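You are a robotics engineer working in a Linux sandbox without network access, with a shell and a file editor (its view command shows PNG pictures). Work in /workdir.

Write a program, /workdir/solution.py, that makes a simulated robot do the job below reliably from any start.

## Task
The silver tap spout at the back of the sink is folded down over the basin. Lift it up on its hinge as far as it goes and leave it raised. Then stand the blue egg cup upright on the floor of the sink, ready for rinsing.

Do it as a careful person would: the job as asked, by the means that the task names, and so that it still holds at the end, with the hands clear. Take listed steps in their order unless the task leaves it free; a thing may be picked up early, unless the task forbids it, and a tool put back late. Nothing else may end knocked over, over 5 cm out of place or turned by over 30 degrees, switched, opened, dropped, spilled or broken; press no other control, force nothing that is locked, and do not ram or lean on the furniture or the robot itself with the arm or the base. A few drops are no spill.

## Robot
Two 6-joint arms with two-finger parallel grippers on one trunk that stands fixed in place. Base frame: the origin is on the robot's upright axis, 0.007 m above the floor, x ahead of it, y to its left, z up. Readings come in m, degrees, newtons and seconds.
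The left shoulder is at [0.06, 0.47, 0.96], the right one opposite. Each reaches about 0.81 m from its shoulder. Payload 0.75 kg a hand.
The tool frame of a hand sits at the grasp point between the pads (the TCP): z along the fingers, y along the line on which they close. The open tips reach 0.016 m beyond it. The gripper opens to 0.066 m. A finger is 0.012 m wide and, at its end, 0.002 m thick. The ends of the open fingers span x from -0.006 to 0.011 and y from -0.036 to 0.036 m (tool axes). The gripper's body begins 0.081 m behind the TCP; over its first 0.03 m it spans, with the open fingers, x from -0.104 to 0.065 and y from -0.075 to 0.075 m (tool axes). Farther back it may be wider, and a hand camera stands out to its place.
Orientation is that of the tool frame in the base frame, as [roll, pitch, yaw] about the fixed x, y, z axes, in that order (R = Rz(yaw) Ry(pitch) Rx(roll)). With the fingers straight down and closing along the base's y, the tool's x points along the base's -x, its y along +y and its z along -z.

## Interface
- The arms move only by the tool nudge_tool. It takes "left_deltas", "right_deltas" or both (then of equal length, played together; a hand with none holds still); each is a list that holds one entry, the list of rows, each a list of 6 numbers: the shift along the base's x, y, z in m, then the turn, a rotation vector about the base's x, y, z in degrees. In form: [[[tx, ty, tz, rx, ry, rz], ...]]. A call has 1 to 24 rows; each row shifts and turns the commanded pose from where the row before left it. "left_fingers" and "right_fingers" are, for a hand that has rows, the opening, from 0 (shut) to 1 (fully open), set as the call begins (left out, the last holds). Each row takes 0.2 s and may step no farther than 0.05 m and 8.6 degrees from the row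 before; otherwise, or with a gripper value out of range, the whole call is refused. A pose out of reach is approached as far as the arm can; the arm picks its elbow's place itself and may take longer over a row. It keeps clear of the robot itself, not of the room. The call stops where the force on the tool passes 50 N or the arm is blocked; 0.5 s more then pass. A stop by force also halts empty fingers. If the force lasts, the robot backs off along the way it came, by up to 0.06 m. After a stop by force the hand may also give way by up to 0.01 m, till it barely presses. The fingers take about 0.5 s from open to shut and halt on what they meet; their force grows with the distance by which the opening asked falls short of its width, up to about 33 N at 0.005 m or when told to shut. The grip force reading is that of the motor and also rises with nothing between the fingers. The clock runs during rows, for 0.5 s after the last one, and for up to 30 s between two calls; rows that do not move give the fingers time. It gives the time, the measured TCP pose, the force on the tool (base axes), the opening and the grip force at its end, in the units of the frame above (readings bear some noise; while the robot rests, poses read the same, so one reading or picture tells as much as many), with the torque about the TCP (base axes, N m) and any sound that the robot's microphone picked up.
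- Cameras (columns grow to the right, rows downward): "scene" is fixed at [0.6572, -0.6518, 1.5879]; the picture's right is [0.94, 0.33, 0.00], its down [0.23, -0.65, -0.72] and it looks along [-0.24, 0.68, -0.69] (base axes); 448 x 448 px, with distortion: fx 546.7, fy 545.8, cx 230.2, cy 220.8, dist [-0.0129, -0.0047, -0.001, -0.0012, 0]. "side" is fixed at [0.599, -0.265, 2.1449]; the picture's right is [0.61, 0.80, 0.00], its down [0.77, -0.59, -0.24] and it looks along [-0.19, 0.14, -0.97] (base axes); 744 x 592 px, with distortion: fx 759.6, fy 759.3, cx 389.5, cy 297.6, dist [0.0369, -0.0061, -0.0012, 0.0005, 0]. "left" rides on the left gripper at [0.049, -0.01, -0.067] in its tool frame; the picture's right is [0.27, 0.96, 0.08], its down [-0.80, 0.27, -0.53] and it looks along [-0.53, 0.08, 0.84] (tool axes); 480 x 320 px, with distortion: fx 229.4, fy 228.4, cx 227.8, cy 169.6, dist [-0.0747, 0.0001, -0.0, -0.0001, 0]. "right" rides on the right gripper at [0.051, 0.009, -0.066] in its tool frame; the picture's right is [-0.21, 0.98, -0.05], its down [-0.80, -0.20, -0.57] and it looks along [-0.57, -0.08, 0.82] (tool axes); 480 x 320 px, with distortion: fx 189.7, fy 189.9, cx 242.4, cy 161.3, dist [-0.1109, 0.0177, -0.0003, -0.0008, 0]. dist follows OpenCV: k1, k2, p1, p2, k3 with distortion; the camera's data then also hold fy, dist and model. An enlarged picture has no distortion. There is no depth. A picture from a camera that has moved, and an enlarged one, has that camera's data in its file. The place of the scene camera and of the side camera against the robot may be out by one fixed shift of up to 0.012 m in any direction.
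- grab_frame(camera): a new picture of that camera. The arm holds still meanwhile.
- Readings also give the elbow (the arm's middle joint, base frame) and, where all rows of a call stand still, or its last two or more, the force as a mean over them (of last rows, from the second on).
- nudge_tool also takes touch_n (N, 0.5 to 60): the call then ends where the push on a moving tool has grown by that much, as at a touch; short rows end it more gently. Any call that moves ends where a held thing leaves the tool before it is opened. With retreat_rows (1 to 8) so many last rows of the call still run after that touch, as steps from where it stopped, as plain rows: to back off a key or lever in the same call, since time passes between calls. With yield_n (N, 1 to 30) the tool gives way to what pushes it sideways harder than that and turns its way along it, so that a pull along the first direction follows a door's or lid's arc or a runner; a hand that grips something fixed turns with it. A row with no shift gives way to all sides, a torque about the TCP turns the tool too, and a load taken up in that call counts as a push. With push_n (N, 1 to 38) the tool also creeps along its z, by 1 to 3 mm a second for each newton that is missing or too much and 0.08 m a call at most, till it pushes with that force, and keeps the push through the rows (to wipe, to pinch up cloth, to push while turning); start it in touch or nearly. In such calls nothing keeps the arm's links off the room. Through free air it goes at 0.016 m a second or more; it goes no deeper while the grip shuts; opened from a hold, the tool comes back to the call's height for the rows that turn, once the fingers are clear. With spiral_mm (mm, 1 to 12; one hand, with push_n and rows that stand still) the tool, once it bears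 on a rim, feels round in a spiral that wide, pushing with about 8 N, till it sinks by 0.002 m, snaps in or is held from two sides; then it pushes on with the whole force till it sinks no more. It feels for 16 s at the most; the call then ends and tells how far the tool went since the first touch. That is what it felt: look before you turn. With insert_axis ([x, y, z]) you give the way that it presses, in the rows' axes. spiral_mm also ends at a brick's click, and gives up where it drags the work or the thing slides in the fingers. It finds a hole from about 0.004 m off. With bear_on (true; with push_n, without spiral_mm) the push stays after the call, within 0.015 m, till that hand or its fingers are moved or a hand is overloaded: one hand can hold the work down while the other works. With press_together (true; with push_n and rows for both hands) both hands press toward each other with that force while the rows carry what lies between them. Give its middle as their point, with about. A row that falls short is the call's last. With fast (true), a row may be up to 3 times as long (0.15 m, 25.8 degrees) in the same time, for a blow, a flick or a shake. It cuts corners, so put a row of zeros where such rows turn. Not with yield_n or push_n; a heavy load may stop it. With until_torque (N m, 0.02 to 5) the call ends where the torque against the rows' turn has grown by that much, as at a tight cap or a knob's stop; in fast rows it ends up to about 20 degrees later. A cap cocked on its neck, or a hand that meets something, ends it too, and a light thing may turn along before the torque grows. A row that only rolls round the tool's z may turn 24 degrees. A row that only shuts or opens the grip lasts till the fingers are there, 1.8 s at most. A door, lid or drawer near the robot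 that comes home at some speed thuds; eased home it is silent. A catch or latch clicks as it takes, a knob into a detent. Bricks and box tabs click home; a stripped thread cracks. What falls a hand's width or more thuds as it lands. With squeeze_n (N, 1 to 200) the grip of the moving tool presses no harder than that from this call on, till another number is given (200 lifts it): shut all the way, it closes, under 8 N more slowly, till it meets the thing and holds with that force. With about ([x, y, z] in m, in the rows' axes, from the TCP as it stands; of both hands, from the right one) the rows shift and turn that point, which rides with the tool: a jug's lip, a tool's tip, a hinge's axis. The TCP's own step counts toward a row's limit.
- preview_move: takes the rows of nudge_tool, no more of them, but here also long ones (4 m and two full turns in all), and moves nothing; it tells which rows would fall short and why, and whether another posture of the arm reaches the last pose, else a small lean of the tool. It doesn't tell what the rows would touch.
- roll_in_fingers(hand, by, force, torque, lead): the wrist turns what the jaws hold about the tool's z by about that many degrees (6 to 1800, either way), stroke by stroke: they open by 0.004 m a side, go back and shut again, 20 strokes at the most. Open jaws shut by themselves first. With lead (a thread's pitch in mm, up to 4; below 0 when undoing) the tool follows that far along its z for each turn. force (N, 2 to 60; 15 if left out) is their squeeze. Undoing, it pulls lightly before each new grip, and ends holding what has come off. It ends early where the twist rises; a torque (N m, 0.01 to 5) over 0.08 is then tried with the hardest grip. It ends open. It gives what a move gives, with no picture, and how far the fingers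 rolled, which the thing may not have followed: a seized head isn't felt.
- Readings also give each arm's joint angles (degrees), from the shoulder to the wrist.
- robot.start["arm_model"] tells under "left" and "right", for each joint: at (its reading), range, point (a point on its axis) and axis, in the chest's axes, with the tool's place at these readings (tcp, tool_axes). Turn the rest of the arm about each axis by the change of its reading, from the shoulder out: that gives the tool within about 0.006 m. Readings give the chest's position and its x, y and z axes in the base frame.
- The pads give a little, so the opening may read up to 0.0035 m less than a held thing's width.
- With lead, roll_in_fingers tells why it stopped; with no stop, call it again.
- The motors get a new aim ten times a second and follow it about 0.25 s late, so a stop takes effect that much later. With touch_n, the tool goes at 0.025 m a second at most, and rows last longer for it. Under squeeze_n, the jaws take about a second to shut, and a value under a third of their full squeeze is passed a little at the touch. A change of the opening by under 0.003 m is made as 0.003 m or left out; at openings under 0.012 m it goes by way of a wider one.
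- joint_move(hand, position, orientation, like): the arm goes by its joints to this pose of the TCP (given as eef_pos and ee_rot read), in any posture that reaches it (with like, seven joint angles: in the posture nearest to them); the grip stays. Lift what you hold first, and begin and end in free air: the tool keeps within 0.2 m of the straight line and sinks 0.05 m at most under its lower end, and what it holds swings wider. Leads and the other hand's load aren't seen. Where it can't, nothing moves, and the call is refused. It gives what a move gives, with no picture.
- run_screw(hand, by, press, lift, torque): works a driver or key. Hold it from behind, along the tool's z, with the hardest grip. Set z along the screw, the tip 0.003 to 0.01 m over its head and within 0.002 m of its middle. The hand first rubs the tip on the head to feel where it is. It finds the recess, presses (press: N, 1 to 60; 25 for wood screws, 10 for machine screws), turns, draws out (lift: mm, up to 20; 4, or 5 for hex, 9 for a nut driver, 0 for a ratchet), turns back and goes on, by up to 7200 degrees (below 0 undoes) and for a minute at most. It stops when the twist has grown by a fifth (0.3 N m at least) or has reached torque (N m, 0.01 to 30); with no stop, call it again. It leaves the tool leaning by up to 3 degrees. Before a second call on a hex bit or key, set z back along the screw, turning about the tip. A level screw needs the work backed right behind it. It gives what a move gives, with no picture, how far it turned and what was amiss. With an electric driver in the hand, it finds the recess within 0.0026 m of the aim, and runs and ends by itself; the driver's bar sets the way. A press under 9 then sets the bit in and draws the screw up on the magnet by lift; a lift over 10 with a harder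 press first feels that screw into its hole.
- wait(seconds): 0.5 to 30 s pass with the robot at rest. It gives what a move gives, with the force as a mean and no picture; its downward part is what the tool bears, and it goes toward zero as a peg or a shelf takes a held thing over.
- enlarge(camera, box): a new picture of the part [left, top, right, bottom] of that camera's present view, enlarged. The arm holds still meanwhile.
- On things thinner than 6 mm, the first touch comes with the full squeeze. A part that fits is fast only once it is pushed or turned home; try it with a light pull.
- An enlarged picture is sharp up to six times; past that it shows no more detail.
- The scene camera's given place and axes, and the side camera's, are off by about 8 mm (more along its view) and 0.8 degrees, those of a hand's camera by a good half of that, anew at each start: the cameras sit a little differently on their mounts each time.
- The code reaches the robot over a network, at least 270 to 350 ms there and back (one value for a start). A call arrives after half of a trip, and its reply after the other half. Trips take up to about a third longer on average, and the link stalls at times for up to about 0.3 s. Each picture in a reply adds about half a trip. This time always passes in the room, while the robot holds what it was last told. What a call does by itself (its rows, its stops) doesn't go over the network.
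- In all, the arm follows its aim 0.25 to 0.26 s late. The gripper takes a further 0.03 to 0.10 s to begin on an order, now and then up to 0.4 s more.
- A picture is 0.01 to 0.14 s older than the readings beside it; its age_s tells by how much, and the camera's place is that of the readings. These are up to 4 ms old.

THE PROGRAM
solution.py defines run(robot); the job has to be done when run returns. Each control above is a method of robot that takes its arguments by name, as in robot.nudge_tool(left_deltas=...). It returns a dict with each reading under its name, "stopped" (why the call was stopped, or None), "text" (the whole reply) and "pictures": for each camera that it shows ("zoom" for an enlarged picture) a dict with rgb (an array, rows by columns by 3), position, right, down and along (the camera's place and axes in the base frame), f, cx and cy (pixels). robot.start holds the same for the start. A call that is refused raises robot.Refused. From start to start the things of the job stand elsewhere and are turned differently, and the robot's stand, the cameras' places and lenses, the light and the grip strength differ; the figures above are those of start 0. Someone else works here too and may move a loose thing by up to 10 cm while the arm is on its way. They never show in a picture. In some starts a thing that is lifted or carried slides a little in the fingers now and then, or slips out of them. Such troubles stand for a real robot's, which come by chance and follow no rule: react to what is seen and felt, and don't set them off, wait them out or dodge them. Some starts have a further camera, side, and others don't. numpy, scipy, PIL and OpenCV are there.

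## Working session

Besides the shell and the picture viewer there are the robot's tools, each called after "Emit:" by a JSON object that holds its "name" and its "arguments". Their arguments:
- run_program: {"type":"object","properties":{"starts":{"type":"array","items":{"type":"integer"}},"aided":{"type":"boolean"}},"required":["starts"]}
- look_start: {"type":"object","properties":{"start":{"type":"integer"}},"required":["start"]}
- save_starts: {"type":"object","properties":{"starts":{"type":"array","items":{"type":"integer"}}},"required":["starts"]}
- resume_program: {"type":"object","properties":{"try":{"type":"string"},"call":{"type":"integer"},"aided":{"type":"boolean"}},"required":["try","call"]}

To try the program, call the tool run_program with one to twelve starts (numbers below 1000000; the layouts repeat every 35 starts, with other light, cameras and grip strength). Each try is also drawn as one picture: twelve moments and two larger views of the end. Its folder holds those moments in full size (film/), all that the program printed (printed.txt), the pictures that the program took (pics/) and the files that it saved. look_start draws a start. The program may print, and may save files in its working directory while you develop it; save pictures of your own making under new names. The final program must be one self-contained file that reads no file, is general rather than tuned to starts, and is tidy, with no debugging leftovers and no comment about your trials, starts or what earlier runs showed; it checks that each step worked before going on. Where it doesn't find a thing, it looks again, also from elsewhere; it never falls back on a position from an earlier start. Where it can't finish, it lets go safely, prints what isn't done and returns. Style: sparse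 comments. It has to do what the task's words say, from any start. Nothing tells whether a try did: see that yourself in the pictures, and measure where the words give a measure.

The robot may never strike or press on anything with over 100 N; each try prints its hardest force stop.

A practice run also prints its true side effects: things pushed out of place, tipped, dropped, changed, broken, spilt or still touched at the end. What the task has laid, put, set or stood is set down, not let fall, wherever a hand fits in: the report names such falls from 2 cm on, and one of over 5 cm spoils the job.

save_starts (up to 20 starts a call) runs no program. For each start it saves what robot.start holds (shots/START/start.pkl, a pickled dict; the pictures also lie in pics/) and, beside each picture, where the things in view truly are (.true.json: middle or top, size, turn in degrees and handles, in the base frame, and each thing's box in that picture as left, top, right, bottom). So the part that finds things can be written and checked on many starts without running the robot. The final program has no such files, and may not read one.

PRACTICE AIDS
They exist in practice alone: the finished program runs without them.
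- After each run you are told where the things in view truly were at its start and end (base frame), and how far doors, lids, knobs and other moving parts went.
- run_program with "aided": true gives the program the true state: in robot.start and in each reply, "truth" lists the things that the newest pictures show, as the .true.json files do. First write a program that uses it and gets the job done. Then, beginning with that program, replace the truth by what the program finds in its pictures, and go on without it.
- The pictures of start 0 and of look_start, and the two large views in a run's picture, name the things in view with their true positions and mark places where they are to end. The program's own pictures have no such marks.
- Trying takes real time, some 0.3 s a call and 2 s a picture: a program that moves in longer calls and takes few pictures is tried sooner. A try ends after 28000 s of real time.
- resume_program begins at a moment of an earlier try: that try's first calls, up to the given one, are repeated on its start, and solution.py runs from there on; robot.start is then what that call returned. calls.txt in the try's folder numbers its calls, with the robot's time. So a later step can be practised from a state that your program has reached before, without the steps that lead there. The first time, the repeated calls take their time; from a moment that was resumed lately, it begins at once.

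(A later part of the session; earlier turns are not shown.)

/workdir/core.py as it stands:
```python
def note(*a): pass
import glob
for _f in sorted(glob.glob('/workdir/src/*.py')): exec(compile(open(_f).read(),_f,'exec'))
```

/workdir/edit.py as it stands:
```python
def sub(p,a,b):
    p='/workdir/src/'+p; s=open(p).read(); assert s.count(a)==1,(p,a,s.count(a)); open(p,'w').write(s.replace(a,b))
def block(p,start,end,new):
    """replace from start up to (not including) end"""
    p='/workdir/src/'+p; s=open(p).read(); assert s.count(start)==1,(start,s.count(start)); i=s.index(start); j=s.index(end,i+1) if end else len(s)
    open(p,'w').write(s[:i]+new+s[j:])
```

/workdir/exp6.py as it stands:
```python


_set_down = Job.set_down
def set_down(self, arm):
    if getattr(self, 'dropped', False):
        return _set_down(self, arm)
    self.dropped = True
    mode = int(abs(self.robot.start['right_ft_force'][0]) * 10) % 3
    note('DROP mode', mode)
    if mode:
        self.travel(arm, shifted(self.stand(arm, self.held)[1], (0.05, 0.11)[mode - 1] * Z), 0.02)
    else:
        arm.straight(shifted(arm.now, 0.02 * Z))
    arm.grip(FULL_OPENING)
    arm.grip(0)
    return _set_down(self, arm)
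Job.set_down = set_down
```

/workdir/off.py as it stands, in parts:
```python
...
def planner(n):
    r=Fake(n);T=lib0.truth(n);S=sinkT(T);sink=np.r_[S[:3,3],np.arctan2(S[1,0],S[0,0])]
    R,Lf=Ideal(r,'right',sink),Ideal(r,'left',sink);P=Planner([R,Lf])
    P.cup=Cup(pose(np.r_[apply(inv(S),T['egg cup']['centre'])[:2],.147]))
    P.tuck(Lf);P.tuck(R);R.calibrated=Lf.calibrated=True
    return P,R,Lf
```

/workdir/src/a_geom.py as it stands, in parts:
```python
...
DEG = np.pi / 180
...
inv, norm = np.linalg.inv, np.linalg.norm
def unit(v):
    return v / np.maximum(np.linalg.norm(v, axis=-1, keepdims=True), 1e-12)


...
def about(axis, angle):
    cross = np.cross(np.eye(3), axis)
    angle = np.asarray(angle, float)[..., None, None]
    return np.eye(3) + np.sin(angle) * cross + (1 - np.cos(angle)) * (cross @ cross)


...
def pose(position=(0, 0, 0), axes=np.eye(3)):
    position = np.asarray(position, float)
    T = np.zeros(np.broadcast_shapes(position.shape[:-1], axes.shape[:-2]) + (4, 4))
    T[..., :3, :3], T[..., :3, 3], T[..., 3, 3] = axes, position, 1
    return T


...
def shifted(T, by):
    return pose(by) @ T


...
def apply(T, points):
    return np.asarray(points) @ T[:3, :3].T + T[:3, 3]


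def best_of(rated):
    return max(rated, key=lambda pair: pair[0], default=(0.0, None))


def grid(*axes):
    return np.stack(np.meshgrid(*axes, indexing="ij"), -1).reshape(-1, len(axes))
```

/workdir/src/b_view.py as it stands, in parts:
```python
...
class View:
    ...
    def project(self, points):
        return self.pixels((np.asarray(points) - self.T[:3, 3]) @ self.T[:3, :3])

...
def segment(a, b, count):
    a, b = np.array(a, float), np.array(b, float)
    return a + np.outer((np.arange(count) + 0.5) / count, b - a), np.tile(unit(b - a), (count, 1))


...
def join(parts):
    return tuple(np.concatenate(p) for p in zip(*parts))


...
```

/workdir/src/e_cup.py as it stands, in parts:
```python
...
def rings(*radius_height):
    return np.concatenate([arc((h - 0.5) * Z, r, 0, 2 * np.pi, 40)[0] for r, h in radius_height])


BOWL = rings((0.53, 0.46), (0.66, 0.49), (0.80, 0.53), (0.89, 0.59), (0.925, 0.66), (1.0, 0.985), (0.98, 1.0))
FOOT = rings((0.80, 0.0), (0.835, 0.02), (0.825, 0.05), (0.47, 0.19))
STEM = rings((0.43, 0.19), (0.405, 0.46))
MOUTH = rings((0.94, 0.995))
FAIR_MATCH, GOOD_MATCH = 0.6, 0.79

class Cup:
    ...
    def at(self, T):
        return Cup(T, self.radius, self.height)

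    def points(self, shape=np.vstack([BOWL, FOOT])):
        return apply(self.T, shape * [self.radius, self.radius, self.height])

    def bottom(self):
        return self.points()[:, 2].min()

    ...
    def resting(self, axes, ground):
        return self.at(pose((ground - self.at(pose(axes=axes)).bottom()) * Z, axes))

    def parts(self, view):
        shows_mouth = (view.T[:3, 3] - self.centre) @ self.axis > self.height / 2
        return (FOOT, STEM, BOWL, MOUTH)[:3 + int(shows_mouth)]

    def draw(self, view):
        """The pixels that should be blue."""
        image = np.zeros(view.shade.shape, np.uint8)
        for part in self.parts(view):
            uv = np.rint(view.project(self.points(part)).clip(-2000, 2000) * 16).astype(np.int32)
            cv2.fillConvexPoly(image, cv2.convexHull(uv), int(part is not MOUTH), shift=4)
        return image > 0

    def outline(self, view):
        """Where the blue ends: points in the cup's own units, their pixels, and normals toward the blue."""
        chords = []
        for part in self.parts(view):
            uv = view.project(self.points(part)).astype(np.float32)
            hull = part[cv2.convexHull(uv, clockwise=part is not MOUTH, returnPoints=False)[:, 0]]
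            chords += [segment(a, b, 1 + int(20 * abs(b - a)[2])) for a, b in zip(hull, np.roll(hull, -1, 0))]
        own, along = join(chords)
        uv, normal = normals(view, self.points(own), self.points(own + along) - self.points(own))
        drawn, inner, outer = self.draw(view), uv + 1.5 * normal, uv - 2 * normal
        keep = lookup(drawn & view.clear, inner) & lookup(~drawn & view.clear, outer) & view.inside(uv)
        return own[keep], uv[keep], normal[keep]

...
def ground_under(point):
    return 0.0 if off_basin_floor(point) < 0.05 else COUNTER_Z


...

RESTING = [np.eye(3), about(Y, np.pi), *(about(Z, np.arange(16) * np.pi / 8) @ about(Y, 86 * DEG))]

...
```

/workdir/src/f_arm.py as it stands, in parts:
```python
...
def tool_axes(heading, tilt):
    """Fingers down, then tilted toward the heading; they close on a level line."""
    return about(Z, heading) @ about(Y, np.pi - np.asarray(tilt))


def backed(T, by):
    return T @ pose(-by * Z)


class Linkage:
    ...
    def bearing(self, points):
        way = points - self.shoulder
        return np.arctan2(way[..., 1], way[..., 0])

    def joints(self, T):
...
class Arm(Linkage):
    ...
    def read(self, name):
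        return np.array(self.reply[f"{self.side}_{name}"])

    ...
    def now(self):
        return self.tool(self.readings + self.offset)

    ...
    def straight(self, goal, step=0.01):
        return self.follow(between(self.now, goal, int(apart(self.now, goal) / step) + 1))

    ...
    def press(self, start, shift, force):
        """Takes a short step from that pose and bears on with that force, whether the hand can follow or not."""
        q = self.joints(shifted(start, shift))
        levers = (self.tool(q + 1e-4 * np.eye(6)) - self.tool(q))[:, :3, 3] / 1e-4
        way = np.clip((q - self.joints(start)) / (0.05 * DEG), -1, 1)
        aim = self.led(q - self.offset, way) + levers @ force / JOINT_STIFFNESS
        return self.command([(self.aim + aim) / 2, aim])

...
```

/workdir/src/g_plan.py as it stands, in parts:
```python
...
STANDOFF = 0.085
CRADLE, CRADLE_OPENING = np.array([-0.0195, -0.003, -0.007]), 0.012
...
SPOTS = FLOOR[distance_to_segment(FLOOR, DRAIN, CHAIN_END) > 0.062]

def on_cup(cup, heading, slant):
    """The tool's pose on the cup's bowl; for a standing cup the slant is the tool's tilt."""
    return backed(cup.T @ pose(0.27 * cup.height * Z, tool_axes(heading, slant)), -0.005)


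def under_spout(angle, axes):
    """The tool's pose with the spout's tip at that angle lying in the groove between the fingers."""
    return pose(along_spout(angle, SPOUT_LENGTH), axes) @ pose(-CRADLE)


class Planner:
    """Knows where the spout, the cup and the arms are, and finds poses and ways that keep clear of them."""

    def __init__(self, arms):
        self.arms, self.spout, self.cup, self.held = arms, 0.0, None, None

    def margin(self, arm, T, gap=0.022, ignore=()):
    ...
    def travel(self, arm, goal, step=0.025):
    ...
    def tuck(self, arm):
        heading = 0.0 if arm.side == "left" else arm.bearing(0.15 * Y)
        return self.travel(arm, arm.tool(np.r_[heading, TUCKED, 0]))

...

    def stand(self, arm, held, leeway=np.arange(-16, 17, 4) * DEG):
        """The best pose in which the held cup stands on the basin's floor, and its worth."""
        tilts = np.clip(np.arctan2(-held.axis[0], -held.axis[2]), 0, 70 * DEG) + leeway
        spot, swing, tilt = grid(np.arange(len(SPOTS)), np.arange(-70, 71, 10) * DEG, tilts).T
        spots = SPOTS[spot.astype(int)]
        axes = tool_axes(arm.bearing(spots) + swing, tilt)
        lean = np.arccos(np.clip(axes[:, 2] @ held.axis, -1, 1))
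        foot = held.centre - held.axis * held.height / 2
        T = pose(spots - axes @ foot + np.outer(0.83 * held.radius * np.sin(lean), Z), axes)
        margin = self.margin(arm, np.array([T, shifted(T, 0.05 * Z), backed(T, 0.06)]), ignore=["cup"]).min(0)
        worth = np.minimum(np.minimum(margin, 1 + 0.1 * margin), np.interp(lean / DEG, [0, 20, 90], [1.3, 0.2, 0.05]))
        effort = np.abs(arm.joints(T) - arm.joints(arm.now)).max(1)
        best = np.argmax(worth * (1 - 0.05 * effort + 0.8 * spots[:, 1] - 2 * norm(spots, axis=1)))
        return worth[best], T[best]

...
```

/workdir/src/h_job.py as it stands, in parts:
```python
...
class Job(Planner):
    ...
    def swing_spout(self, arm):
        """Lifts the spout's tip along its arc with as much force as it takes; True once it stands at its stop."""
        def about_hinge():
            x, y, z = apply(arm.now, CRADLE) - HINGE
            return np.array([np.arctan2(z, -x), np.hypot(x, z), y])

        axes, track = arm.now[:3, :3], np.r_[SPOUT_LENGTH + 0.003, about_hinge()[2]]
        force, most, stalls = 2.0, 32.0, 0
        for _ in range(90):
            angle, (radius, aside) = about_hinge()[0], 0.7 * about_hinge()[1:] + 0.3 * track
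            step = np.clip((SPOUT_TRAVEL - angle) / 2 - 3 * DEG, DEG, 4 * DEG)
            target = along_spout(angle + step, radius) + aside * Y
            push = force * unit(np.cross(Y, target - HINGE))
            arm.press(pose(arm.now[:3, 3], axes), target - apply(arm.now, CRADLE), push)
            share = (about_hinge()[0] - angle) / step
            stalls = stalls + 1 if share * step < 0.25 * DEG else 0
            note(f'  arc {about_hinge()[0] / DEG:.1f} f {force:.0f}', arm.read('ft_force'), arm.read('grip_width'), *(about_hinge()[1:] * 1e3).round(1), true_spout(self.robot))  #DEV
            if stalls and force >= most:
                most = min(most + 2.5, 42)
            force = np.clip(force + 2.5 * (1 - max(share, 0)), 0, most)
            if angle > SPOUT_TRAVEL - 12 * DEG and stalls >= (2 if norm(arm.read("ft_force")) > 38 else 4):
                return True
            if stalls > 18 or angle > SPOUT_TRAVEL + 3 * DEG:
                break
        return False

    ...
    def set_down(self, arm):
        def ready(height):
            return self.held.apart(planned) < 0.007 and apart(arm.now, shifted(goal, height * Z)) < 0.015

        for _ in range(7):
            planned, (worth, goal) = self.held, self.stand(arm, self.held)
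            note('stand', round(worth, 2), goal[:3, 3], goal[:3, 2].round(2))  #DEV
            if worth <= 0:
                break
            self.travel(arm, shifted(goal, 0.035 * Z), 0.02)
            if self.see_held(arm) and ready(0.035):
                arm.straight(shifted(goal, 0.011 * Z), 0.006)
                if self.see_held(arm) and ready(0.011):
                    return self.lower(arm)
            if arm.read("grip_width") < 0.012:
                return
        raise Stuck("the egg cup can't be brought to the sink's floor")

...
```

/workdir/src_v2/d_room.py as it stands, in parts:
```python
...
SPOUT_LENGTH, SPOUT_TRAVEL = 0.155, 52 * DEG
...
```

Emit:
{"name": "run_program", "arguments": {"starts": [57,50,51,52,53,54]}}

```text
start 57: the program ran to its end; ended at 192 s after 110 calls; force stops 0; side effects: none; picture: runs/019_start57/film.png
truly, at the start (base frame, m): tap spout middle [0.673, -0.114, 0.888], turned to 52.0 degrees (shut 0.0, open 52.0); egg cup middle [0.376, 0.16, 0.894], turned -87.0 degrees; sink top [0.548, -0.087, 0.748], turned -88.0 degrees; right igniter button middle [0.446, 0.302, 0.861], slid to -0.0 (shut 0.0, open 0.003); right hob knob middle [0.427, 0.336, 0.861], turned to 0.0 degrees (shut 0.0, open 150.0); sink plug middle [0.559, -0.092, 0.757], turned -113.0 degrees; hand shower middle [0.706, 0.052, 0.916], turned -88.0 degrees
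truly, at the end (base frame, m): tap spout middle [0.708, -0.112, 0.962], turned to 0.0 degrees (shut 0.0, open 52.0); egg cup middle [0.549, -0.024, 0.778], turned -78.0 degrees; sink top [0.548, -0.087, 0.748], turned -88.0 degrees; left hob knob middle [0.42, 0.511, 0.861], turned to 0.0 degrees (shut 0.0, open 150.0); left igniter button middle [0.436, 0.548, 0.861], slid to -0.0 (shut 0.0, open 0.003); right hob knob middle [0.427, 0.336, 0.861], turned to 0.0 degrees (shut 0.0, open 150.0); right igniter button middle [0.446, 0.302, 0.861], slid to -0.0 (shut 0.0, open 0.003); wire clip middle [0.522, 0.491, 0.858], turned -88.0 degrees; pan support middle [0.574, 0.43, 0.886], turned -88.0 degrees
truly, parts that move: tap spout turns from 0 (shut) to 52 (open) degrees: 52 at the start, -0 to 52 on the way, 0 at the end; right igniter button slides from 0 (shut) to 3 (open) mm: -0 at the start, -0 to -0 on the way, -0 at the end; right hob knob turns from 0 (shut) to 150 (open) degrees: 0 at the start, 0 to 0 on the way, 0 at the end; left hob knob turns from 0 (shut) to 150 (open) degrees: 0 at the start, 0 to 0 on the way, 0 at the end; left igniter button slides from 0 (shut) to 3 (open) mm: -0 at the start, -0 to -0 on the way, -0 at the end; cutlery drawer slides from 0 (shut) to 310 (open) mm: 0 at the start, 0 to 0 on the way, 0 at the end; shower valve knob turns from 0 (shut) to 90 (open) degrees: 0 at the start, 0 to 0 on the way, 0 at the end; tap knob turns from 0 (shut) to 90 (open) degrees: -0 at the start, -0 to -0 on the way, -0 at the end
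Done: the spout is raised and the egg cup stands in the sink.

start 50: the program ran to its end; ended at 164 s after 87 calls; force stops 4, the hardest at 50 N; side effects: egg cup tipped; egg cup was dropped, not set down; picture: runs/019_start50/film.png
truly, at the start (base frame, m): tap spout middle [0.668, -0.146, 0.894], turned to 52.0 degrees (shut 0.0, open 52.0); egg cup middle [0.345, 0.103, 0.9], turned 131.0 degrees; sink top [0.543, -0.121, 0.754], turned -87.0 degrees; right igniter button middle [0.435, 0.266, 0.867], slid to -0.0 (shut 0.0, open 0.003); right hob knob middle [0.415, 0.301, 0.867], turned to 0.0 degrees (shut 0.0, open 150.0); hand shower middle [0.698, 0.021, 0.922], turned -87.0 degrees
truly, at the end (base frame, m): tap spout middle [0.703, -0.144, 0.968], turned to 0.0 degrees (shut 0.0, open 52.0); egg cup middle [0.48, -0.093, 0.776], turned -117.0 degrees; sink top [0.543, -0.121, 0.754], turned -87.0 degrees; left hob knob middle [0.405, 0.475, 0.867], turned to 0.0 degrees (shut 0.0, open 150.0); left igniter button middle [0.421, 0.512, 0.867], slid to -0.0 (shut 0.0, open 0.003); right hob knob middle [0.415, 0.301, 0.867], turned to 0.0 degrees (shut 0.0, open 150.0); right igniter button middle [0.435, 0.266, 0.867], slid to -0.0 (shut 0.0, open 0.003); pan support middle [0.561, 0.397, 0.892], turned -87.0 degrees
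truly, parts that move: tap spout turns from 0 (shut) to 52 (open) degrees: 52 at the start, -0 to 52 on the way, 0 at the end; right igniter button slides from 0 (shut) to 3 (open) mm: -0 at the start, -0 to -0 on the way, -0 at the end; right hob knob turns from 0 (shut) to 150 (open) degrees: 0 at the start, 0 to 0 on the way, 0 at the end; left hob knob turns from 0 (shut) to 150 (open) degrees: 0 at the start, 0 to 0 on the way, 0 at the end; left igniter button slides from 0 (shut) to 3 (open) mm: -0 at the start, -0 to -0 on the way, -0 at the end; cutlery drawer slides from 0 (shut) to 310 (open) mm: 0 at the start, 0 to 0 on the way, 0 at the end; shower valve knob turns from 0 (shut) to 90 (open) degrees: 0 at the start, 0 to 0 on the way, 0 at the end; tap knob turns from 0 (shut) to 90 (open) degrees: -0 at the start, -0 to -0 on the way, -0 at the end
Not done: stand the egg cup in the sink, because the egg cup is out of reach.

start 51: the program ran to its end; ended at 148 s after 79 calls; force stops 0; side effects: egg cup tipped; egg cup was dropped, not set down; egg cup was let fall 6 cm into its place; picture: runs/019_start51/film.png
truly, at the start (base frame, m): tap spout middle [0.666, -0.174, 0.902], turned to 52.0 degrees (shut 0.0, open 52.0); egg cup middle [0.37, 0.103, 0.908], turned -132.0 degrees; sink top [0.545, -0.137, 0.762], turned -93.0 degrees; right igniter button middle [0.477, 0.26, 0.875], slid to -0.0 (shut 0.0, open 0.003); right hob knob middle [0.46, 0.296, 0.875], turned to 0.0 degrees (shut 0.0, open 150.0)
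truly, at the end (base frame, m): tap spout middle [0.701, -0.175, 0.976], turned to 0.0 degrees (shut 0.0, open 52.0); egg cup middle [0.542, -0.116, 0.785], turned 132.0 degrees; sink top [0.545, -0.137, 0.762], turned -93.0 degrees; right hob knob middle [0.46, 0.296, 0.875], turned to 0.0 degrees (shut 0.0, open 150.0); right igniter button middle [0.477, 0.26, 0.875], slid to -0.0 (shut 0.0, open 0.003)
truly, parts that move: tap spout turns from 0 (shut) to 52 (open) degrees: 52 at the start, -0 to 52 on the way, 0 at the end; right igniter button slides from 0 (shut) to 3 (open) mm: -0 at the start, -0 to -0 on the way, -0 at the end; right hob knob turns from 0 (shut) to 150 (open) degrees: 0 at the start, 0 to 0 on the way, 0 at the end; cutlery drawer slides from 0 (shut) to 310 (open) mm: 0 at the start, 0 to 0 on the way, 0 at the end; shower valve knob turns from 0 (shut) to 90 (open) degrees: 0 at the start, 0 to 0 on the way, 0 at the end; tap knob turns from 0 (shut) to 90 (open) degrees: -0 at the start, -0 to -0 on the way, -0 at the end; left hob knob turns from 0 (shut) to 150 (open) degrees: 0 at the start, 0 to 0 on the way, 0 at the end; upper sink cupboard door turns from 0 (shut) to 100 (open) degrees: -0 at the start, -0 to -0 on the way, -0 at the end
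Not done: stand the egg cup in the sink, because the egg cup is out of reach.

start 52: the program ran to its end; ended at 136 s after 76 calls; force stops 0; side effects: egg cup tipped; egg cup was dropped, not set down; egg cup was let fall 10 cm into its place; picture: runs/019_start52/film.png
truly, at the start (base frame, m): tap spout middle [0.651, -0.173, 0.904], turned to 52.0 degrees (shut 0.0, open 52.0); egg cup middle [0.351, 0.066, 0.913], turned 49.0 degrees; sink top [0.526, -0.145, 0.764], turned -88.0 degrees; right igniter button middle [0.428, 0.245, 0.877], slid to -0.0 (shut 0.0, open 0.003); right hob knob middle [0.409, 0.28, 0.877], turned to 0.0 degrees (shut 0.0, open 150.0); sink plug middle [0.537, -0.15, 0.772], turned -113.0 degrees; plug chain middle [0.609, -0.195, 0.788]; hand shower middle [0.685, -0.007, 0.931], turned -88.0 degrees; cutlery drawer middle [0.473, -0.159, 0.683], slid to 0.0 (shut 0.0, open 0.31); tap knob middle [0.744, -0.241, 0.906], turned to -0.0 degrees (shut 0.0, open 90.0)
truly, at the end (base frame, m): 
truly, parts that move: tap spout turns from 0 (shut) to 52 (open) degrees: 52 at the start, -0 to 52 on the way, 0 at the end; right igniter button slides from 0 (shut) to 3 (open) mm: -0 at the start, -0 to -0 on the way, -0 at the end; right hob knob turns from 0 (shut) to 150 (open) degrees: 0 at the start, 0 to 0 on the way, 0 at the end; cutlery drawer slides from 0 (shut) to 310 (open) mm: 0 at the start, 0 to 0 on the way, 0 at the end; tap knob turns from 0 (shut) to 90 (open) degrees: -0 at the start, -0 to -0 on the way, -0 at the end; left hob knob turns from 0 (shut) to 150 (open) degrees: 0 at the start, 0 to 0 on the way, 0 at the end; left igniter button slides from 0 (shut) to 3 (open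) mm: -0 at the start, -0 to -0 on the way, -0 at the end; shower valve knob turns from 0 (shut) to 90 (open) degrees: 0 at the start, 0 to 0 on the way, 0 at the end
Not done: stand the egg cup in the sink, because the egg cup is out of reach.

start 53: the program ran to its end; ended at 201 s after 114 calls; force stops 1, the hardest at 50 N; side effects: none; picture: runs/019_start53/film.png
truly, at the start (base frame, m): tap spout middle [0.704, -0.244, 0.901], turned to 52.0 degrees (shut 0.0, open 52.0); egg cup middle [0.493, 0.064, 0.908], turned -155.0 degrees; sink top [0.586, -0.198, 0.761], turned -97.0 degrees; right igniter button middle [0.548, 0.203, 0.874], slid to -0.0 (shut 0.0, open 0.003); right hob knob middle [0.534, 0.24, 0.874], turned to 0.0 degrees (shut 0.0, open 150.0); sink plug middle [0.596, -0.204, 0.77], turned -122.0 degrees
truly, at the end (base frame, m): tap spout middle [0.739, -0.248, 0.975], turned to 0.0 degrees (shut 0.0, open 52.0); egg cup middle [0.579, -0.134, 0.792], turned -158.0 degrees; sink top [0.586, -0.198, 0.761], turned -97.0 degrees; left hob knob middle [0.555, 0.414, 0.874], turned to 0.0 degrees (shut 0.0, open 150.0)
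truly, parts that move: tap spout turns from 0 (shut) to 52 (open) degrees: 52 at the start, -0 to 52 on the way, 0 at the end; right igniter button slides from 0 (shut) to 3 (open) mm: -0 at the start, -0 to -0 on the way, -0 at the end; right hob knob turns from 0 (shut) to 150 (open) degrees: 0 at the start, 0 to 0 on the way, 0 at the end; left hob knob turns from 0 (shut) to 150 (open) degrees: 0 at the start, 0 to 0 on the way, 0 at the end; left igniter button slides from 0 (shut) to 3 (open) mm: -0 at the start, -0 to -0 on the way, -0 at the end; cutlery drawer slides from 0 (shut) to 310 (open) mm: 0 at the start, 0 to 0 on the way, 0 at the end; shower valve knob turns from 0 (shut) to 90 (open) degrees: 0 at the start, 0 to 0 on the way, 0 at the end; tap knob turns from 0 (shut) to 90 (open) degrees: -0 at the start, -0 to -0 on the way, -0 at the end
Done: the spout is raised and the egg cup stands in the sink.

start 54: the program ran to its end; ended at 193 s after 108 calls; force stops 3, the hardest at 50 N; side effects: none; picture: runs/019_start54/film.png
truly, at the start (base frame, m): tap spout middle [0.692, -0.192, 0.9], turned to 52.0 degrees (shut 0.0, open 52.0); egg cup middle [0.403, 0.086, 0.908], turned -138.0 degrees; sink top [0.571, -0.155, 0.76], turned -93.0 degrees; right igniter button middle [0.504, 0.242, 0.873], slid to -0.0 (shut 0.0, open 0.003); right hob knob middle [0.487, 0.278, 0.873], turned to 0.0 degrees (shut 0.0, open 150.0)
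truly, at the end (base frame, m): tap spout middle [0.727, -0.194, 0.974], turned to 0.0 degrees (shut 0.0, open 52.0); egg cup middle [0.598, -0.096, 0.792], turned -146.0 degrees; sink top [0.571, -0.155, 0.76], turned -93.0 degrees; left hob knob middle [0.496, 0.453, 0.873], turned to 0.0 degrees (shut 0.0, open 150.0); left igniter button middle [0.516, 0.488, 0.873], slid to -0.0 (shut 0.0, open 0.003); right hob knob middle [0.487, 0.278, 0.873], turned to 0.0 degrees (shut 0.0, open 150.0)
truly, parts that move: tap spout turns from 0 (shut) to 52 (open) degrees: 52 at the start, -0 to 52 on the way, 0 at the end; right igniter button slides from 0 (shut) to 3 (open) mm: -0 at the start, -0 to -0 on the way, -0 at the end; right hob knob turns from 0 (shut) to 150 (open) degrees: 0 at the start, 0 to 0 on the way, 0 at the end; left hob knob turns from 0 (shut) to 150 (open) degrees: 0 at the start, 0 to 0 on the way, 0 at the end; left igniter button slides from 0 (shut) to 3 (open) mm: -0 at the start, -0 to -0 on the way, -0 at the end; cutlery drawer slides from 0 (shut) to 310 (open) mm: 0 at the start, 0 to 0 on the way, 0 at the end; tap knob turns from 0 (shut) to 90 (open) degrees: -0 at the start, -0 to -0 on the way, -0 at the end; shower valve knob turns from 0 (shut) to 90 (open) degrees: 0 at the start, 0 to 0 on the way, 0 at the end
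Done: the spout is raised and the egg cup stands in the sink.
```

```bash
cd /workdir; python3 sum.py 019; grep -h DROP runs/019_*/notes.txt; for s in 50 54 53; do echo == $s; grep ' arc \|ODD' runs/019_start$s/notes.txt | cut -c1-100 | sed "s/{'stopped': 'stopped in//" | tail -14; done
```

```text
50 | Not done: stand the egg cup in the sink, because the egg cup is out of reach. | seen -2,52 | arc 31 f34 end 48 | grasp 1.1,0.0 | near 0.9 | held 42°91 | low  | blockedx16 | forcex4 | leftx3 | [74] ODD {'heard': 'thud'}
51 | Not done: stand the egg cup in the sink, because the egg cup is out of reach. | seen -2,52 | arc 17 f4 end 47 | grasp 1.09,1.09,0.0 | near 0.89 | held 44°95 | low  | leftx1
52 | Not done: stand the egg cup in the sink, because the egg cup is out of reach. | seen 2,53 | arc 20 f3 end 48 | grasp 1.09,0.0 | near 0.88 | held 37°97 | low  | [63] ODD {'heard': 'thud'}
53 | ok | seen -4,51,51 | arc 20 f6 end 48 | grasp 1.11,1.11,0.97 | near 0.89 | held 45°95 48°95 36°97 36°97 36°97 | low 0.5 | forcex1
54 | ok | seen 3,52,52 | arc 22 f6 end 48 | grasp 1.09,1.09 | near 0.83 | held 32°84 36°93 33°97 33°96 | low 3.8 | forcex3 | leftx3
57 | ok | seen -4,52,52 | arc 18 f3 end 48 | grasp 0.84,0.84,0.89 | near 0.91 | held 50°96 45°97 44°98 44°98 | low 1.9
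[72] DROP mode 2
[64] DROP mode 1
[61] DROP mode 2
[63] DROP mode 0
[66] DROP mode 0
[66] DROP mode 0
== 50
[44]   arc 42.0 f 32 [10.6  6.4  1.7] 0.0104 144.9 0.7 
[45] ODD  row 4 (right hand): the arm was blocked (hand on something outside)
[45]   arc 47.6 f 28 [ 4.7  2.8 -1.2] 0.0104 146.4 -1.6 
[46] ODD  row 4 (right hand): the force on the tool passed its limit at 50 N 
[46]   arc 48.1 f 24 [ 2.5  2.7 -0.5] 0.0104 146.3 -1.4 
[47] ODD  row 4 (right hand): the force on the tool passed its limit at 50 N 
[47]   arc 48.1 f 25 [ 3.   1.5 -0.1] 0.0104 146.2 -1.2 
[48] ODD  row 4 (right hand): the force on the tool passed its limit at 50 N 
[48]   arc 48.1 f 28 [3.6 1.7 0.9] 0.0104 146.2 -1.1 
[49] ODD  row 4 (right hand): the force on the tool passed its limit at 50 N 
[49]   arc 48.1 f 30 [ 2.6  2.  -0.3] 0.0104 146.2 -1.0 
[50] ODD  row 4 (right hand): the arm was blocked (hand on something outside)
[50]   arc 48.1 f 33 [ 3.3  1.8 -0.9] 0.0108 146.2 -1.1 
[74] ODD {'heard': 'thud'}
== 54
[34]   arc 43.0 f 3 [-23.5 -12.3  -1.2] 0.0121 161.0 2.0 
[35]   arc 45.0 f 3 [-24.  -12.6  -0.2] 0.0121 161.5 2.1 
[36]   arc 45.8 f 2 [-23.4 -13.8  -0.2] 0.0121 161.6 2.1 
[37]   arc 46.8 f 3 [-23.3 -12.9   0.1] 0.0121 161.8 2.2 
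[38]   arc 47.8 f 3 [-22.7 -12.1  -1.3] 0.0121 161.9 2.1 
[39]   arc 48.1 f 3 [-30.5 -14.7  -1.3] 0.0122 161.5 2.1 
[40]   arc 48.2 f 4 [-32.3 -12.5  -0.1] 0.0128 161.1 2.3 
[41] ODD  row 2 (right hand): the force on the tool passed its limit at 50 N 
[41]   arc 48.1 f 7 [-2.8 -2.6 -0.7] 0.0121 160.8 2.0 
[42] ODD  row 2 (right hand): the force on the tool passed its limit at 50 N 
[42]   arc 48.2 f 9 [-3.6 -2.3 -2.1] 0.0121 160.1 2.3 
[43] ODD  row 2 (right hand): the force on the tool passed its limit at 50 N 
[43]   arc 48.2 f 12 [-1.7 -2.  -1.1] 0.0119 159.7 2.4 
[67] ODD  row 3 (right hand): the held thing left the tool; the commanded pos
== 53
[28]   arc 22.1 f 4 [ -3.5   0.4 -13.6] 0.0126 157.1 3.6 
[29]   arc 26.5 f 4 [ -4.6   1.  -13.7] 0.0126 157.3 3.5 
[30]   arc 31.3 f 4 [ -5.8   1.  -12.2] 0.0124 157.5 3.4 
[31]   arc 35.7 f 3 [ -6.4   1.1 -10.8] 0.0124 158.2 3.2 
[32]   arc 40.7 f 3 [-21.3  -9.4  -1.1] 0.0124 159.4 3.3 
[33]   arc 43.8 f 3 [-22.7  -9.5  -1.3] 0.0124 159.5 3.2 
[34]   arc 45.2 f 2 [-22.6  -9.2  -0.1] 0.0124 159.8 3.2 
[35]   arc 46.3 f 2 [-24.3 -10.7  -0.5] 0.0124 159.7 3.3 
[36]   arc 47.1 f 1 [-24.7 -10.8  -0.4] 0.0124 160.0 3.4 
[37]   arc 47.4 f 2 [-33.  -13.8  -0.3] 0.013 159.5 3.6 
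[38]   arc 47.4 f 4 [-40.4 -16.2  -3.3] 0.013 159.2 3.6 
[39] ODD  row 2 (right hand): the force on the tool passed its limit at 50 N 
[39]   arc 47.5 f 6 [2.5 2.9 1.5] 0.013 159.1 3.4 
[40]   arc 47.6 f 8 [-42.4 -14.1  -7. ] 0.013 159.0 3.7 
```

```bash
cd /workdir && cat > t.py <<'E'
import glob,re,numpy as np
for d in sorted(glob.glob('runs/01[789]_*')):
    N=open(d+'/notes.txt').read()
    L=[(float(a),int(f),np.linalg.norm([float(x) for x in v.split()])) for a,f,v in re.findall(r' arc (\S+) f (\d+) \[(.*?)\]',N)]
    print(d[-2:], ' '.join(f'{a-p[0]:.1f}/{f}/{n:.0f}' for p,(a,f,n) in zip(L,L[1:]) if a>36),'|',L[-1][0])
E
python3 t.py
```

```text
26 4.4/3/10 3.1/3/12 1.6/3/14 0.9/2/14 1.4/3/16 1.0/2/16 0.4/2/19 0.1/3/24 0.0/5/28 0.1/8/30 0.0/10/39 | 48.9
30 4.8/1/15 2.7/1/19 0.9/1/19 0.7/2/9 1.2/2/13 1.2/2/18 0.7/1/24 0.1/2/32 0.0/4/31 0.1/7/43 | 48.1
31 4.2/1/22 3.4/1/21 1.5/1/23 1.0/1/19 1.0/1/22 0.3/1/24 0.1/3/21 0.0/5/40 | 46.7
32 4.5/2/18 3.6/1/21 1.7/1/21 0.6/1/20 1.6/2/21 1.1/0/23 0.3/0/21 0.2/2/26 0.1/4/30 0.0/6/33 0.1/9/40 | 48.6
33 3.8/2/12 4.2/2/19 2.7/2/20 1.0/1/21 0.8/1/20 1.1/2/18 0.3/2/22 0.1/3/29 0.0/6/37 0.0/8/41 | 47.6
34 4.2/1/24 3.7/1/25 2.2/1/25 0.7/0/25 1.4/1/25 0.0/0/31 0.1/2/43 | 47.1
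40 3.9/2/25 3.8/2/24 1.7/2/26 1.1/3/22 1.0/3/24 1.2/3/25 0.8/2/27 0.2/3/37 0.1/5/46 | 47.8
41 4.2/1/24 3.3/1/26 2.1/0/27 1.0/0/27 0.2/0/33 0.0/2/40 | 46.4
42 4.4/1/14 3.7/1/21 1.3/1/21 1.0/1/21 1.3/1/22 0.9/0/22 0.3/1/25 0.0/2/39 0.1/5/40 | 48.0
43 4.5/1/24 3.7/0/13 1.9/1/23 1.4/1/22 1.1/2/22 1.4/3/22 0.9/2/27 0.1/2/32 0.2/4/38 0.1/6/42 | 47.3
10 3.6/0/1 3.0/0/21 2.6/1/22 2.1/1/22 0.6/1/20 1.5/2/20 0.5/1/21 0.4/2/20 1.3/3/18 0.2/3/31 0.0/5/34 0.0/7/45 | 48.9
22 9.4/29/1 1.8/25/7 2.5/24/33 0.1/20/45 -0.2/23/8 0.1/25/49 | 48.0
44 3.5/1/25 3.8/1/25 1.6/1/26 1.1/0/27 0.5/0/26 0.4/1/34 0.0/3/29 0.0/5/42 | 46.9
45 5.1/4/24 3.4/3/25 1.6/2/25 0.4/0/24 0.7/2/24 1.0/3/23 0.4/3/35 0.0/4/39 0.1/7/27 0.0/9/32 -0.1/12/44 | 48.4
46 4.9/2/23 3.4/1/24 1.2/1/25 1.0/1/25 0.8/1/25 1.2/1/27 0.2/1/35 0.0/3/41 | 47.9
47 4.4/3/21 4.7/3/23 2.4/2/23 1.1/2/23 1.3/2/24 0.4/1/23 0.7/3/23 0.6/4/27 0.1/5/39 0.1/7/42 | 48.2
48 4.7/2/22 4.2/2/22 2.1/1/22 1.8/1/23 0.8/0/24 0.2/1/35 0.0/3/43 | 47.4
49 4.0/2/10 4.2/2/11 2.5/2/13 1.1/2/16 0.7/2/16 1.1/2/15 0.6/2/20 0.1/3/22 0.1/6/33 0.0/8/40 | 47.7
50 9.7/32/12 5.6/28/6 0.5/24/4 0.0/25/3 0.0/28/4 0.0/30/3 0.0/33/4 | 48.1
51 4.1/1/23 3.9/1/24 1.4/1/25 1.1/0/25 0.9/0/27 0.2/0/37 0.1/2/39 | 47.1
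52 4.1/2/16 3.9/2/17 2.1/2/18 0.9/1/20 1.3/1/19 0.6/0/21 0.4/1/26 0.0/3/33 0.0/6/31 0.1/8/45 | 47.9
53 5.0/3/23 3.1/3/25 1.4/2/24 1.1/2/27 0.8/1/27 0.3/2/36 0.0/4/44 0.1/6/4 0.1/8/45 | 47.6
54 4.3/3/26 3.2/3/27 2.0/3/27 0.8/2/27 1.0/3/27 1.0/3/26 0.3/3/34 0.1/4/35 -0.1/7/4 0.1/9/5 0.0/12/3 | 48.2
57 4.8/2/24 4.0/1/24 2.2/1/25 0.6/0/25 1.0/1/25 0.9/1/29 0.1/1/38 0.1/4/48 | 47.6
```

```bash
cd /workdir && cp -r src src_v3 && cat off.py && python3 - <<'E'
from edit import *
sub('h_job.py','''            arm.press(pose(arm.now[:3, 3], axes), target - apply(arm.now, CRADLE), push)
''','''            stopped = not arm.press(pose(arm.now[:3, 3], axes), target - apply(arm.now, CRADLE), push)
''')
sub('h_job.py','(2 if norm(arm.read("ft_force")) > 38 else 4)','(2 if stopped or norm(arm.read("ft_force")) > 31 else 4)')
E
for s in 50 51 52 53 57; do echo == $s; sed -n '/DROP/,$p' runs/019_start$s/notes.txt | grep -v 'route\|move r\|lower\|spout' | cut -c1-150 | head -14; done
```

```text
# offline planner: perfect arms, true sink pose
import core
from dev import *
class Fake:
    def __init__(s,n): s.start=lib0.load(n)
class Ideal(Arm):
    q=None
    @property
    def readings(s): return Arm.readings.fget(s) if s.q is None else s.q
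    def follow(s,path): s.q=s.joints(path[-1])-s.offset; return True
def planner(n):
    r=Fake(n);T=lib0.truth(n);S=sinkT(T);sink=np.r_[S[:3,3],np.arctan2(S[1,0],S[0,0])]
    R,Lf=Ideal(r,'right',sink),Ideal(r,'left',sink);P=Planner([R,Lf])
    P.cup=Cup(pose(np.r_[apply(inv(S),T['egg cup']['centre'])[:2],.147]))
    P.tuck(Lf);P.tuck(R);R.calibrated=Lf.calibrated=True
    return P,R,Lf
== 50
[72] DROP mode 2
[74] ODD {'heard': 'thud'}
[77] stand 1.13 [-0.0176  0.0655  0.0436] [ 0.25  0.63 -0.74]
[85] cup afar 0.96 [-0.0622  0.0332  0.0224] [-0.82  0.56  0.07] 0.048432078326213816 0.060381621031373796
[85] grasp 0.0 False
== 51
[64] DROP mode 1
[69] stand 1.08 [0.0469 0.0631 0.0434] [ 0.61  0.22 -0.76]
[77] cup afar 0.91 [-0.0038  0.0207  0.0223] [-0.77 -0.63  0.07] 0.04875226157491515 0.05995956876356829
[77] grasp 0.0 False
== 52
[61] DROP mode 2
[63] ODD {'heard': 'thud'}
[66] stand 1.15 [0.0023 0.0651 0.0484] [ 0.22  0.56 -0.8 ]
[74] cup afar 0.89 [0.0136 0.0724 0.034 ] [-0.  0. -1.] 0.04919886800111227 0.06690066621453711
[74] grasp 0.0 False
== 53
[63] DROP mode 0
[68] stand 1.08 [0.0253 0.0677 0.0451] [ 0.35  0.55 -0.76]
[76] cup afar 0.94 [-0.125   0.2532  0.1468] [0. 0. 1.] 0.050499119286817704 0.06268780427577167
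[76] grasp 1.11 [ 0.37  0.6  -0.71]
[78] cup near (0.89, array([-0.0963,  0.241 ,  0.148 ]), array([ 0.01, -0.  ,  1.  ]), array([ 28.7, -12.2,   1.2]))
[81] grasp 0.97 [ 0.3   0.71 -0.64]
[83] cup near (0.92, array([-0.0975,  0.2417,  0.1482]), array([0., 0., 1.]), array([-1.3,  0.7,  0.3]))
[85] cup near (0.92, array([-0.0984,  0.2406,  0.1497]), array([ 0., -0.,  1.]), array([-0.9, -1.1,  1.4]))
[87] cup near (0.92, array([-0.0982,  0.2403,  0.15  ]), array([ 0.  , -0.01,  1.  ]), array([ 0.2, -0.3,  0.3]))
[91] held 0.0433 0.95 [13.4 -0.2  3.6] 48 0.0
[91] stand 1.11 [-0.0184  0.0859  0.0438] [ 0.24  0.71 -0.66]
[93] held 0.0439 0.97 [23.4  0.5 13.5] 36 -0.03
[93] stand 1.15 [-0.0151  0.0698  0.0566] [ 0.2   0.56 -0.81]
[95] held 0.0439 0.97 [23.4  0.5 13.2] 36 -0.02
== 57
[66] DROP mode 0
[71] stand 0.89 [0.0281 0.0632 0.0445] [ 0.68  0.23 -0.69]
[79] cup afar 0.82 [-0.1337  0.2354  0.1466] [-0. -0.  1.] 0.05289027158109212 0.06146470337256675
[79] grasp 0.89 [ 0.41  0.58 -0.71]
[81] cup near (0.92, array([-0.1343,  0.2355,  0.1462]), array([0.01, 0.01, 1.  ]), array([-0.6,  0.1, -0.5]))
[83] cup near (0.93, array([-0.1347,  0.2359,  0.1478]), array([0.01, 0.01, 1.  ]), array([-0.3,  0.4,  1.6]))
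[85] cup near (0.94, array([-0.1356,  0.2352,  0.1494]), array([0.01, 0.01, 1.  ]), array([-0.9, -0.7,  1.6]))
[90] held 0.0455 0.97 [10.8  0.2  5.6] 45 -0.01
[90] stand 1.05 [0.0037 0.0655 0.0435] [ 0.33  0.57 -0.75]
[92] held 0.0449 0.98 [10.8  0.2  4.8] 44 -0.0
[94] held 0.0449 0.98 [10.8  0.2  4.8] 44 -0.0
[106] cup near (0.93, array([0.0021, 0.0671, 0.0308]), array([0., 0., 1.]), array([ 0.6,  0.7, -2.4]))
```

```bash
cd /workdir && python3 - <<'E'
from PIL import Image
import glob
ims=[]
for s in (50,51,52):
    f=sorted(glob.glob(f'runs/019_start{s}/pics/*zoom*.png'))[-2:]
    ims+=[Image.open(x).convert('RGB').resize((200,200)) for x in f]
o=Image.new('RGB',(1200,200))
for i,m in enumerate(ims):o.paste(m,(200*i,0))
o.save('v/a.png')
E
```

```text
(no output)
```

View /workdir/v/a.png

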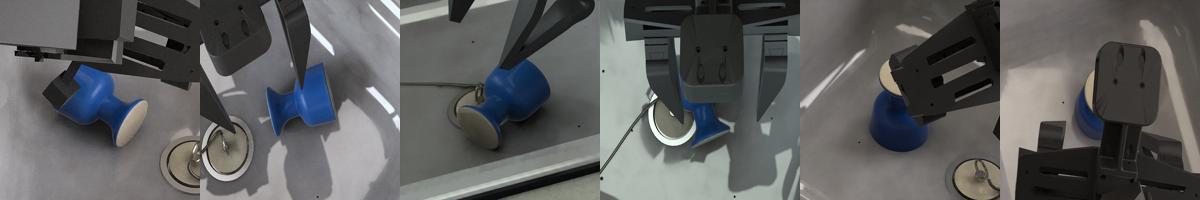

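```bash
cd /workdir && python3 - <<'E'
from edit import *
sub('e_cup.py','MOUTH = rings((0.94, 0.995))\n','MOUTH, SOLE = rings((0.94, 0.995)), rings((0.76, 0.0))\nLYING = 86 * DEG\n')
block('e_cup.py','    def parts(self, view):','        own, along = join(chords)','''    def parts(self, view):
        """The convex parts that the camera sees, each with whether it is blue."""
        above = (view.T[:3, 3] - self.centre) @ self.axis
        pale = [(MOUTH if above > 0 else SOLE, False)] if abs(above) > self.height / 2 else []
        return [(FOOT, True), (STEM, True), (BOWL, True), *pale]

    def draw(self, view):
        """The pixels that should be blue."""
        image = np.zeros(view.shade.shape, np.uint8)
        for part, blue in self.parts(view):
            uv = np.rint(view.project(self.points(part)).clip(-2000, 2000) * 16).astype(np.int32)
            cv2.fillConvexPoly(image, cv2.convexHull(uv), int(blue), shift=4)
        return image > 0

    def outline(self, view):
        """Where the blue ends: points in the cup's own units, their pixels, and normals toward the blue."""
        chords = []
        for part, blue in self.parts(view):
            uv = view.project(self.points(part)).astype(np.float32)
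            hull = part[cv2.convexHull(uv, clockwise=blue, returnPoints=False)[:, 0]]
            chords += [segment(a, b, 1 + int(20 * abs(b - a)[2])) for a, b in zip(hull, np.roll(hull, -1, 0))]
''')
sub('e_cup.py','about(Y, 86 * DEG)','about(Y, LYING)')
block('g_plan.py','def on_cup(','def under_spout','''def on_cup(cup, heading, slant):
    """The tool's pose on the cup's bowl, its tips clear of the ground; for a standing cup the slant is its tilt."""
    T = backed(cup.T @ pose(0.27 * cup.height * Z, tool_axes(heading, slant)), -0.005)
    T[..., 2, 3] = np.maximum(T[..., 2, 3], cup.bottom() + 0.025)
    return T


def slant_of(held):
    return np.arctan2(-held.axis[0], -held.axis[2])


def worth_of(margin):
    return np.clip(margin, 0, 1 + 0.1 * np.abs(margin))


''')
block('g_plan.py','    def stand(self',None,'''    def stand(self, arm, held, leeway):
        """The best pose in which the held cup stands on the basin's floor, with its worth."""
        tilts = np.clip(slant_of(held), 0, 60 * DEG) + leeway
        spot, swing, tilt = grid(np.arange(len(SPOTS)), np.arange(-70, 71, 10) * DEG, tilts).T
        spots = SPOTS[spot.astype(int)]
        axes = tool_axes(arm.bearing(spots) + swing, tilt)
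        lean = np.arccos(np.clip(axes[:, 2] @ held.axis, -1, 1))
        foot = held.centre - held.axis * held.height / 2
        T = pose(spots - axes @ foot + np.outer(0.83 * held.radius * np.sin(lean), Z), axes)
        margin = self.margin(arm, np.array([T, shifted(T, 0.05 * Z), backed(T, 0.06)]), ignore=["cup"]).min(0)
        worth = np.minimum(worth_of(margin), np.interp(lean, [0, 26 * DEG], [1.3, 0]))
        effort = np.abs(arm.joints(T) - arm.joints(arm.now)).max(1)
        best = np.argmax(worth * (1 - 0.05 * effort + 0.8 * spots[:, 1] - 2 * norm(spots, axis=1)))
        return worth[best], T[best]

    def lay(self, arm, held):
        """The best pose in which the held cup lies in the basin so that a new grasp can right it, with its worth."""
        spot, swing = grid(np.arange(len(SPOTS)), np.arange(-140, 141, 10) * DEG).T
        spots, slant = SPOTS[spot.astype(int)], slant_of(held)
        axes = tool_axes(arm.bearing(spots) + swing, np.clip(slant - np.sign(slant) * LYING, -20 * DEG, 45 * DEG))
        T = pose(spots - axes @ held.centre * [1, 1, 0] - (axes[0, 2] @ held.points().T).min() * Z, axes)
        mouth = unit(axes @ held.axis * [1, 1, 0])
        regrasp = pose(spots + 0.017 * mouth + 0.025 * Z, tool_axes(np.arctan2(mouth[:, 1], mouth[:, 0]), -20 * DEG))
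        margin = self.margin(arm, shifted(np.array([T, backed(T, 0.06), regrasp]), 0.006 * Z), ignore=["cup"]).min(0)
        return 0.15 * worth_of(margin.max()), T[margin.argmax()]

    def put(self, arm, held, leeway=np.arange(-16, 17, 4) * DEG):
        standing = self.stand(arm, held, leeway)
        return standing if standing[0] > 0.2 else best_of([standing, self.lay(arm, held)])

    def grasp(self, arm):
        """The best grasp on the cup from which the arm can also put it in the basin, with its worth."""
        slants, options = np.arange(20, 71, 5) * DEG, []
        if self.cup.lean > 30 * DEG:
            slants = np.r_[slants, np.arange(75, 151, 15) * DEG, np.arange(-150, -44, 15) * DEG]
        for slant in slants:
            T = on_cup(self.cup, np.arange(0, 360, 7.5) * DEG, slant)
            margin = self.margin(arm, np.array([T, backed(T, STANDOFF), shifted(T, 0.04 * Z)]), ignore=["cup"]).min(0)
            worth = worth_of(margin) * (1 - 0.05 * np.abs(arm.joints(T)[:, 3:6:2]).sum(1))
            best = T[worth.argmax()]
            if worth.max() > 0:
                putting = self.put(arm, self.cup.at(inv(best) @ self.cup.T), np.array([0, -8, -16]) * DEG)[0]
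                options.append((worth.max() * putting / (1 + 0.6 * abs(abs(slant) - 45 * DEG)), best))
        return best_of(options)
''')
sub('h_job.py','self.held, self.stand(arm, self.held)','self.held, self.put(arm, self.held)')
E
sed -i 's/self.stand(arm, self.held)/self.put(arm, self.held)/' exp6.py
cat > fallen.py <<'E'
from off import *
import sys,time
rng=np.random.default_rng(int(sys.argv[1]))
for k in range(int(sys.argv[2])):
    n=int(rng.integers(35));P,R,L=planner(n);P.spout=SPOUT_TRAVEL
    kind=rng.choice(['basin','basin','basin','upside','counter'])
    xy=rng.uniform([-.09,-.08],[.09,.11]) if kind!='counter' else rng.uniform([-.18,.21],[-.08,.26])
    h=rng.uniform(-np.pi,np.pi)
    c=Cup(pose()).resting(about(Y,np.pi) if kind=='upside' else about(Z,h)@about(Y,LYING),ground_under(np.r_[xy,0]))
    P.cup=c.at(shifted(c.T,np.r_[xy,0]));o=[n,kind,xy.round(2),round(h/DEG)];t=time.time()
    try:
      for step in range(4):
        w,g=P.grasp(R)
        if w<=0:o.append('NOGRASP');break
        m=P.margin(R,g,ignore=['cup']);P.travel(R,backed(g,STANDOFF));R.straight(g)
        P.held=P.cup.at(inv(g)@P.cup.T);P.cup=None;R.straight(shifted(g,.028*Z))
        p,T=P.put(R,P.held);P.travel(R,shifted(T,.035*Z));R.straight(T)
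        c=P.held.at(T@P.held.T);o.append(f'[m{m:.2f} s{slant_of(P.held)/DEG:.0f} p{p:.2f} lean{c.lean/DEG:.0f}]');P.held=None
        R.straight(backed(T,.07))
        if c.lean<27*DEG:P.cup=c;P.tuck(R);o.append('ok');break
        r=c.resting(about(Z,np.arctan2(c.axis[1],c.axis[0])+rng.normal()*.1)@about(Y,LYING),0);P.cup=r.at(shifted(r.T,np.r_[c.centre[:2]+rng.normal(size=2)*.005,0]))
    except Stuck as e:o.append(str(e))
    print(*o,f'{time.time()-t:.0f}s')
E
python3 fallen.py 0 14 > /tmp/a & python3 fallen.py 1 14 > /tmp/b; wait; cat /tmp/a /tmp/b
```

```text
29 upside [-0.04 -0.07] -174 NOGRASP 1s
6 counter [-0.09  0.24] 83 [m0.29 s-135 p0.02 lean115] [m0.71 s70 p0.80 lean10] ok 3s
23 basin [ 0.06 -0.07] 83 NOGRASP 0s
29 basin [0.07 0.02] -72 NOGRASP 0s
16 basin [-0.08 -0.06] 61 [m0.08 s70 p0.80 lean10] ok 1s
18 upside [ 0.02 -0.01] 179 NOGRASP 1s
28 counter [-0.11  0.24] 68 [m0.18 s120 p0.10 lean86] [m0.94 s60 p0.99 lean4] ok 3s
29 basin [-0.03  0.01] 140 [m0.69 s-75 p0.17 lean86] [m0.84 s70 p0.80 lean10] ok 4s
8 basin [ 0.02 -0.02] -39 [m0.17 s105 p0.09 lean86] [m0.39 s60 p0.94 lean4] ok 4s
1 basin [0.06 0.07] -94 [m0.26 s50 p1.10 lean4] ok 1s
27 counter [-0.17  0.23] -126 [m0.22 s40 p1.10 lean4] ok 1s
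30 basin [ 0.05 -0.04] -161 [m0.20 s55 p1.06 lean4] ok 1s
19 basin [-0.05 -0.06] 29 [m0.71 s90 p0.20 lean22] ok 1s
31 basin [ 0.03 -0.04] 159 [m0.22 s60 p0.90 lean8] ok 2s
16 basin [ 0.08 -0.05] 162 [m1.00 s55 p1.09 lean4] ok 2s
8 basin [-0.01  0.08] -33 [m0.07 s-105 p0.02 lean86] [m0.47 s65 p0.85 lean9] ok 3s
29 basin [-0.03  0.07] -71 [m1.00 s55 p1.10 lean4] ok 2s
4 basin [-0.07 -0.  ] -107 [m0.04 s70 p0.80 lean10] ok 1s
17 basin [ 0.05 -0.03] -5 [m0.73 s120 p0.11 lean86] [m0.94 s60 p0.95 lean4] ok 4s
10 basin [-0.04 -0.05] 169 [m0.75 s-90 p0.12 lean86] [m0.75 s75 p0.55 lean15] ok 3s
15 upside [0.02 0.09] -166 NOGRASP 1s
25 basin [-0.01 -0.07] 51 [m0.39 s75 p0.65 lean11] ok 2s
26 counter [-0.12  0.22] 122 [m0.58 s45 p1.12 lean0] ok 3s
20 basin [0.   0.06] -127 [m0.34 s60 p1.03 lean4] ok 2s
19 counter [-0.11  0.25] -111 [m0.55 s45 p1.12 lean0] ok 1s
19 counter [-0.16  0.21] 128 NOGRASP 0s
23 counter [-0.09  0.23] -81 [m0.66 s30 p1.10 lean4] ok 1s
32 basin [0.03 0.06] 121 [m0.34 s-90 p0.17 lean86] [m0.65 s50 p1.10 lean4] ok 4s
```

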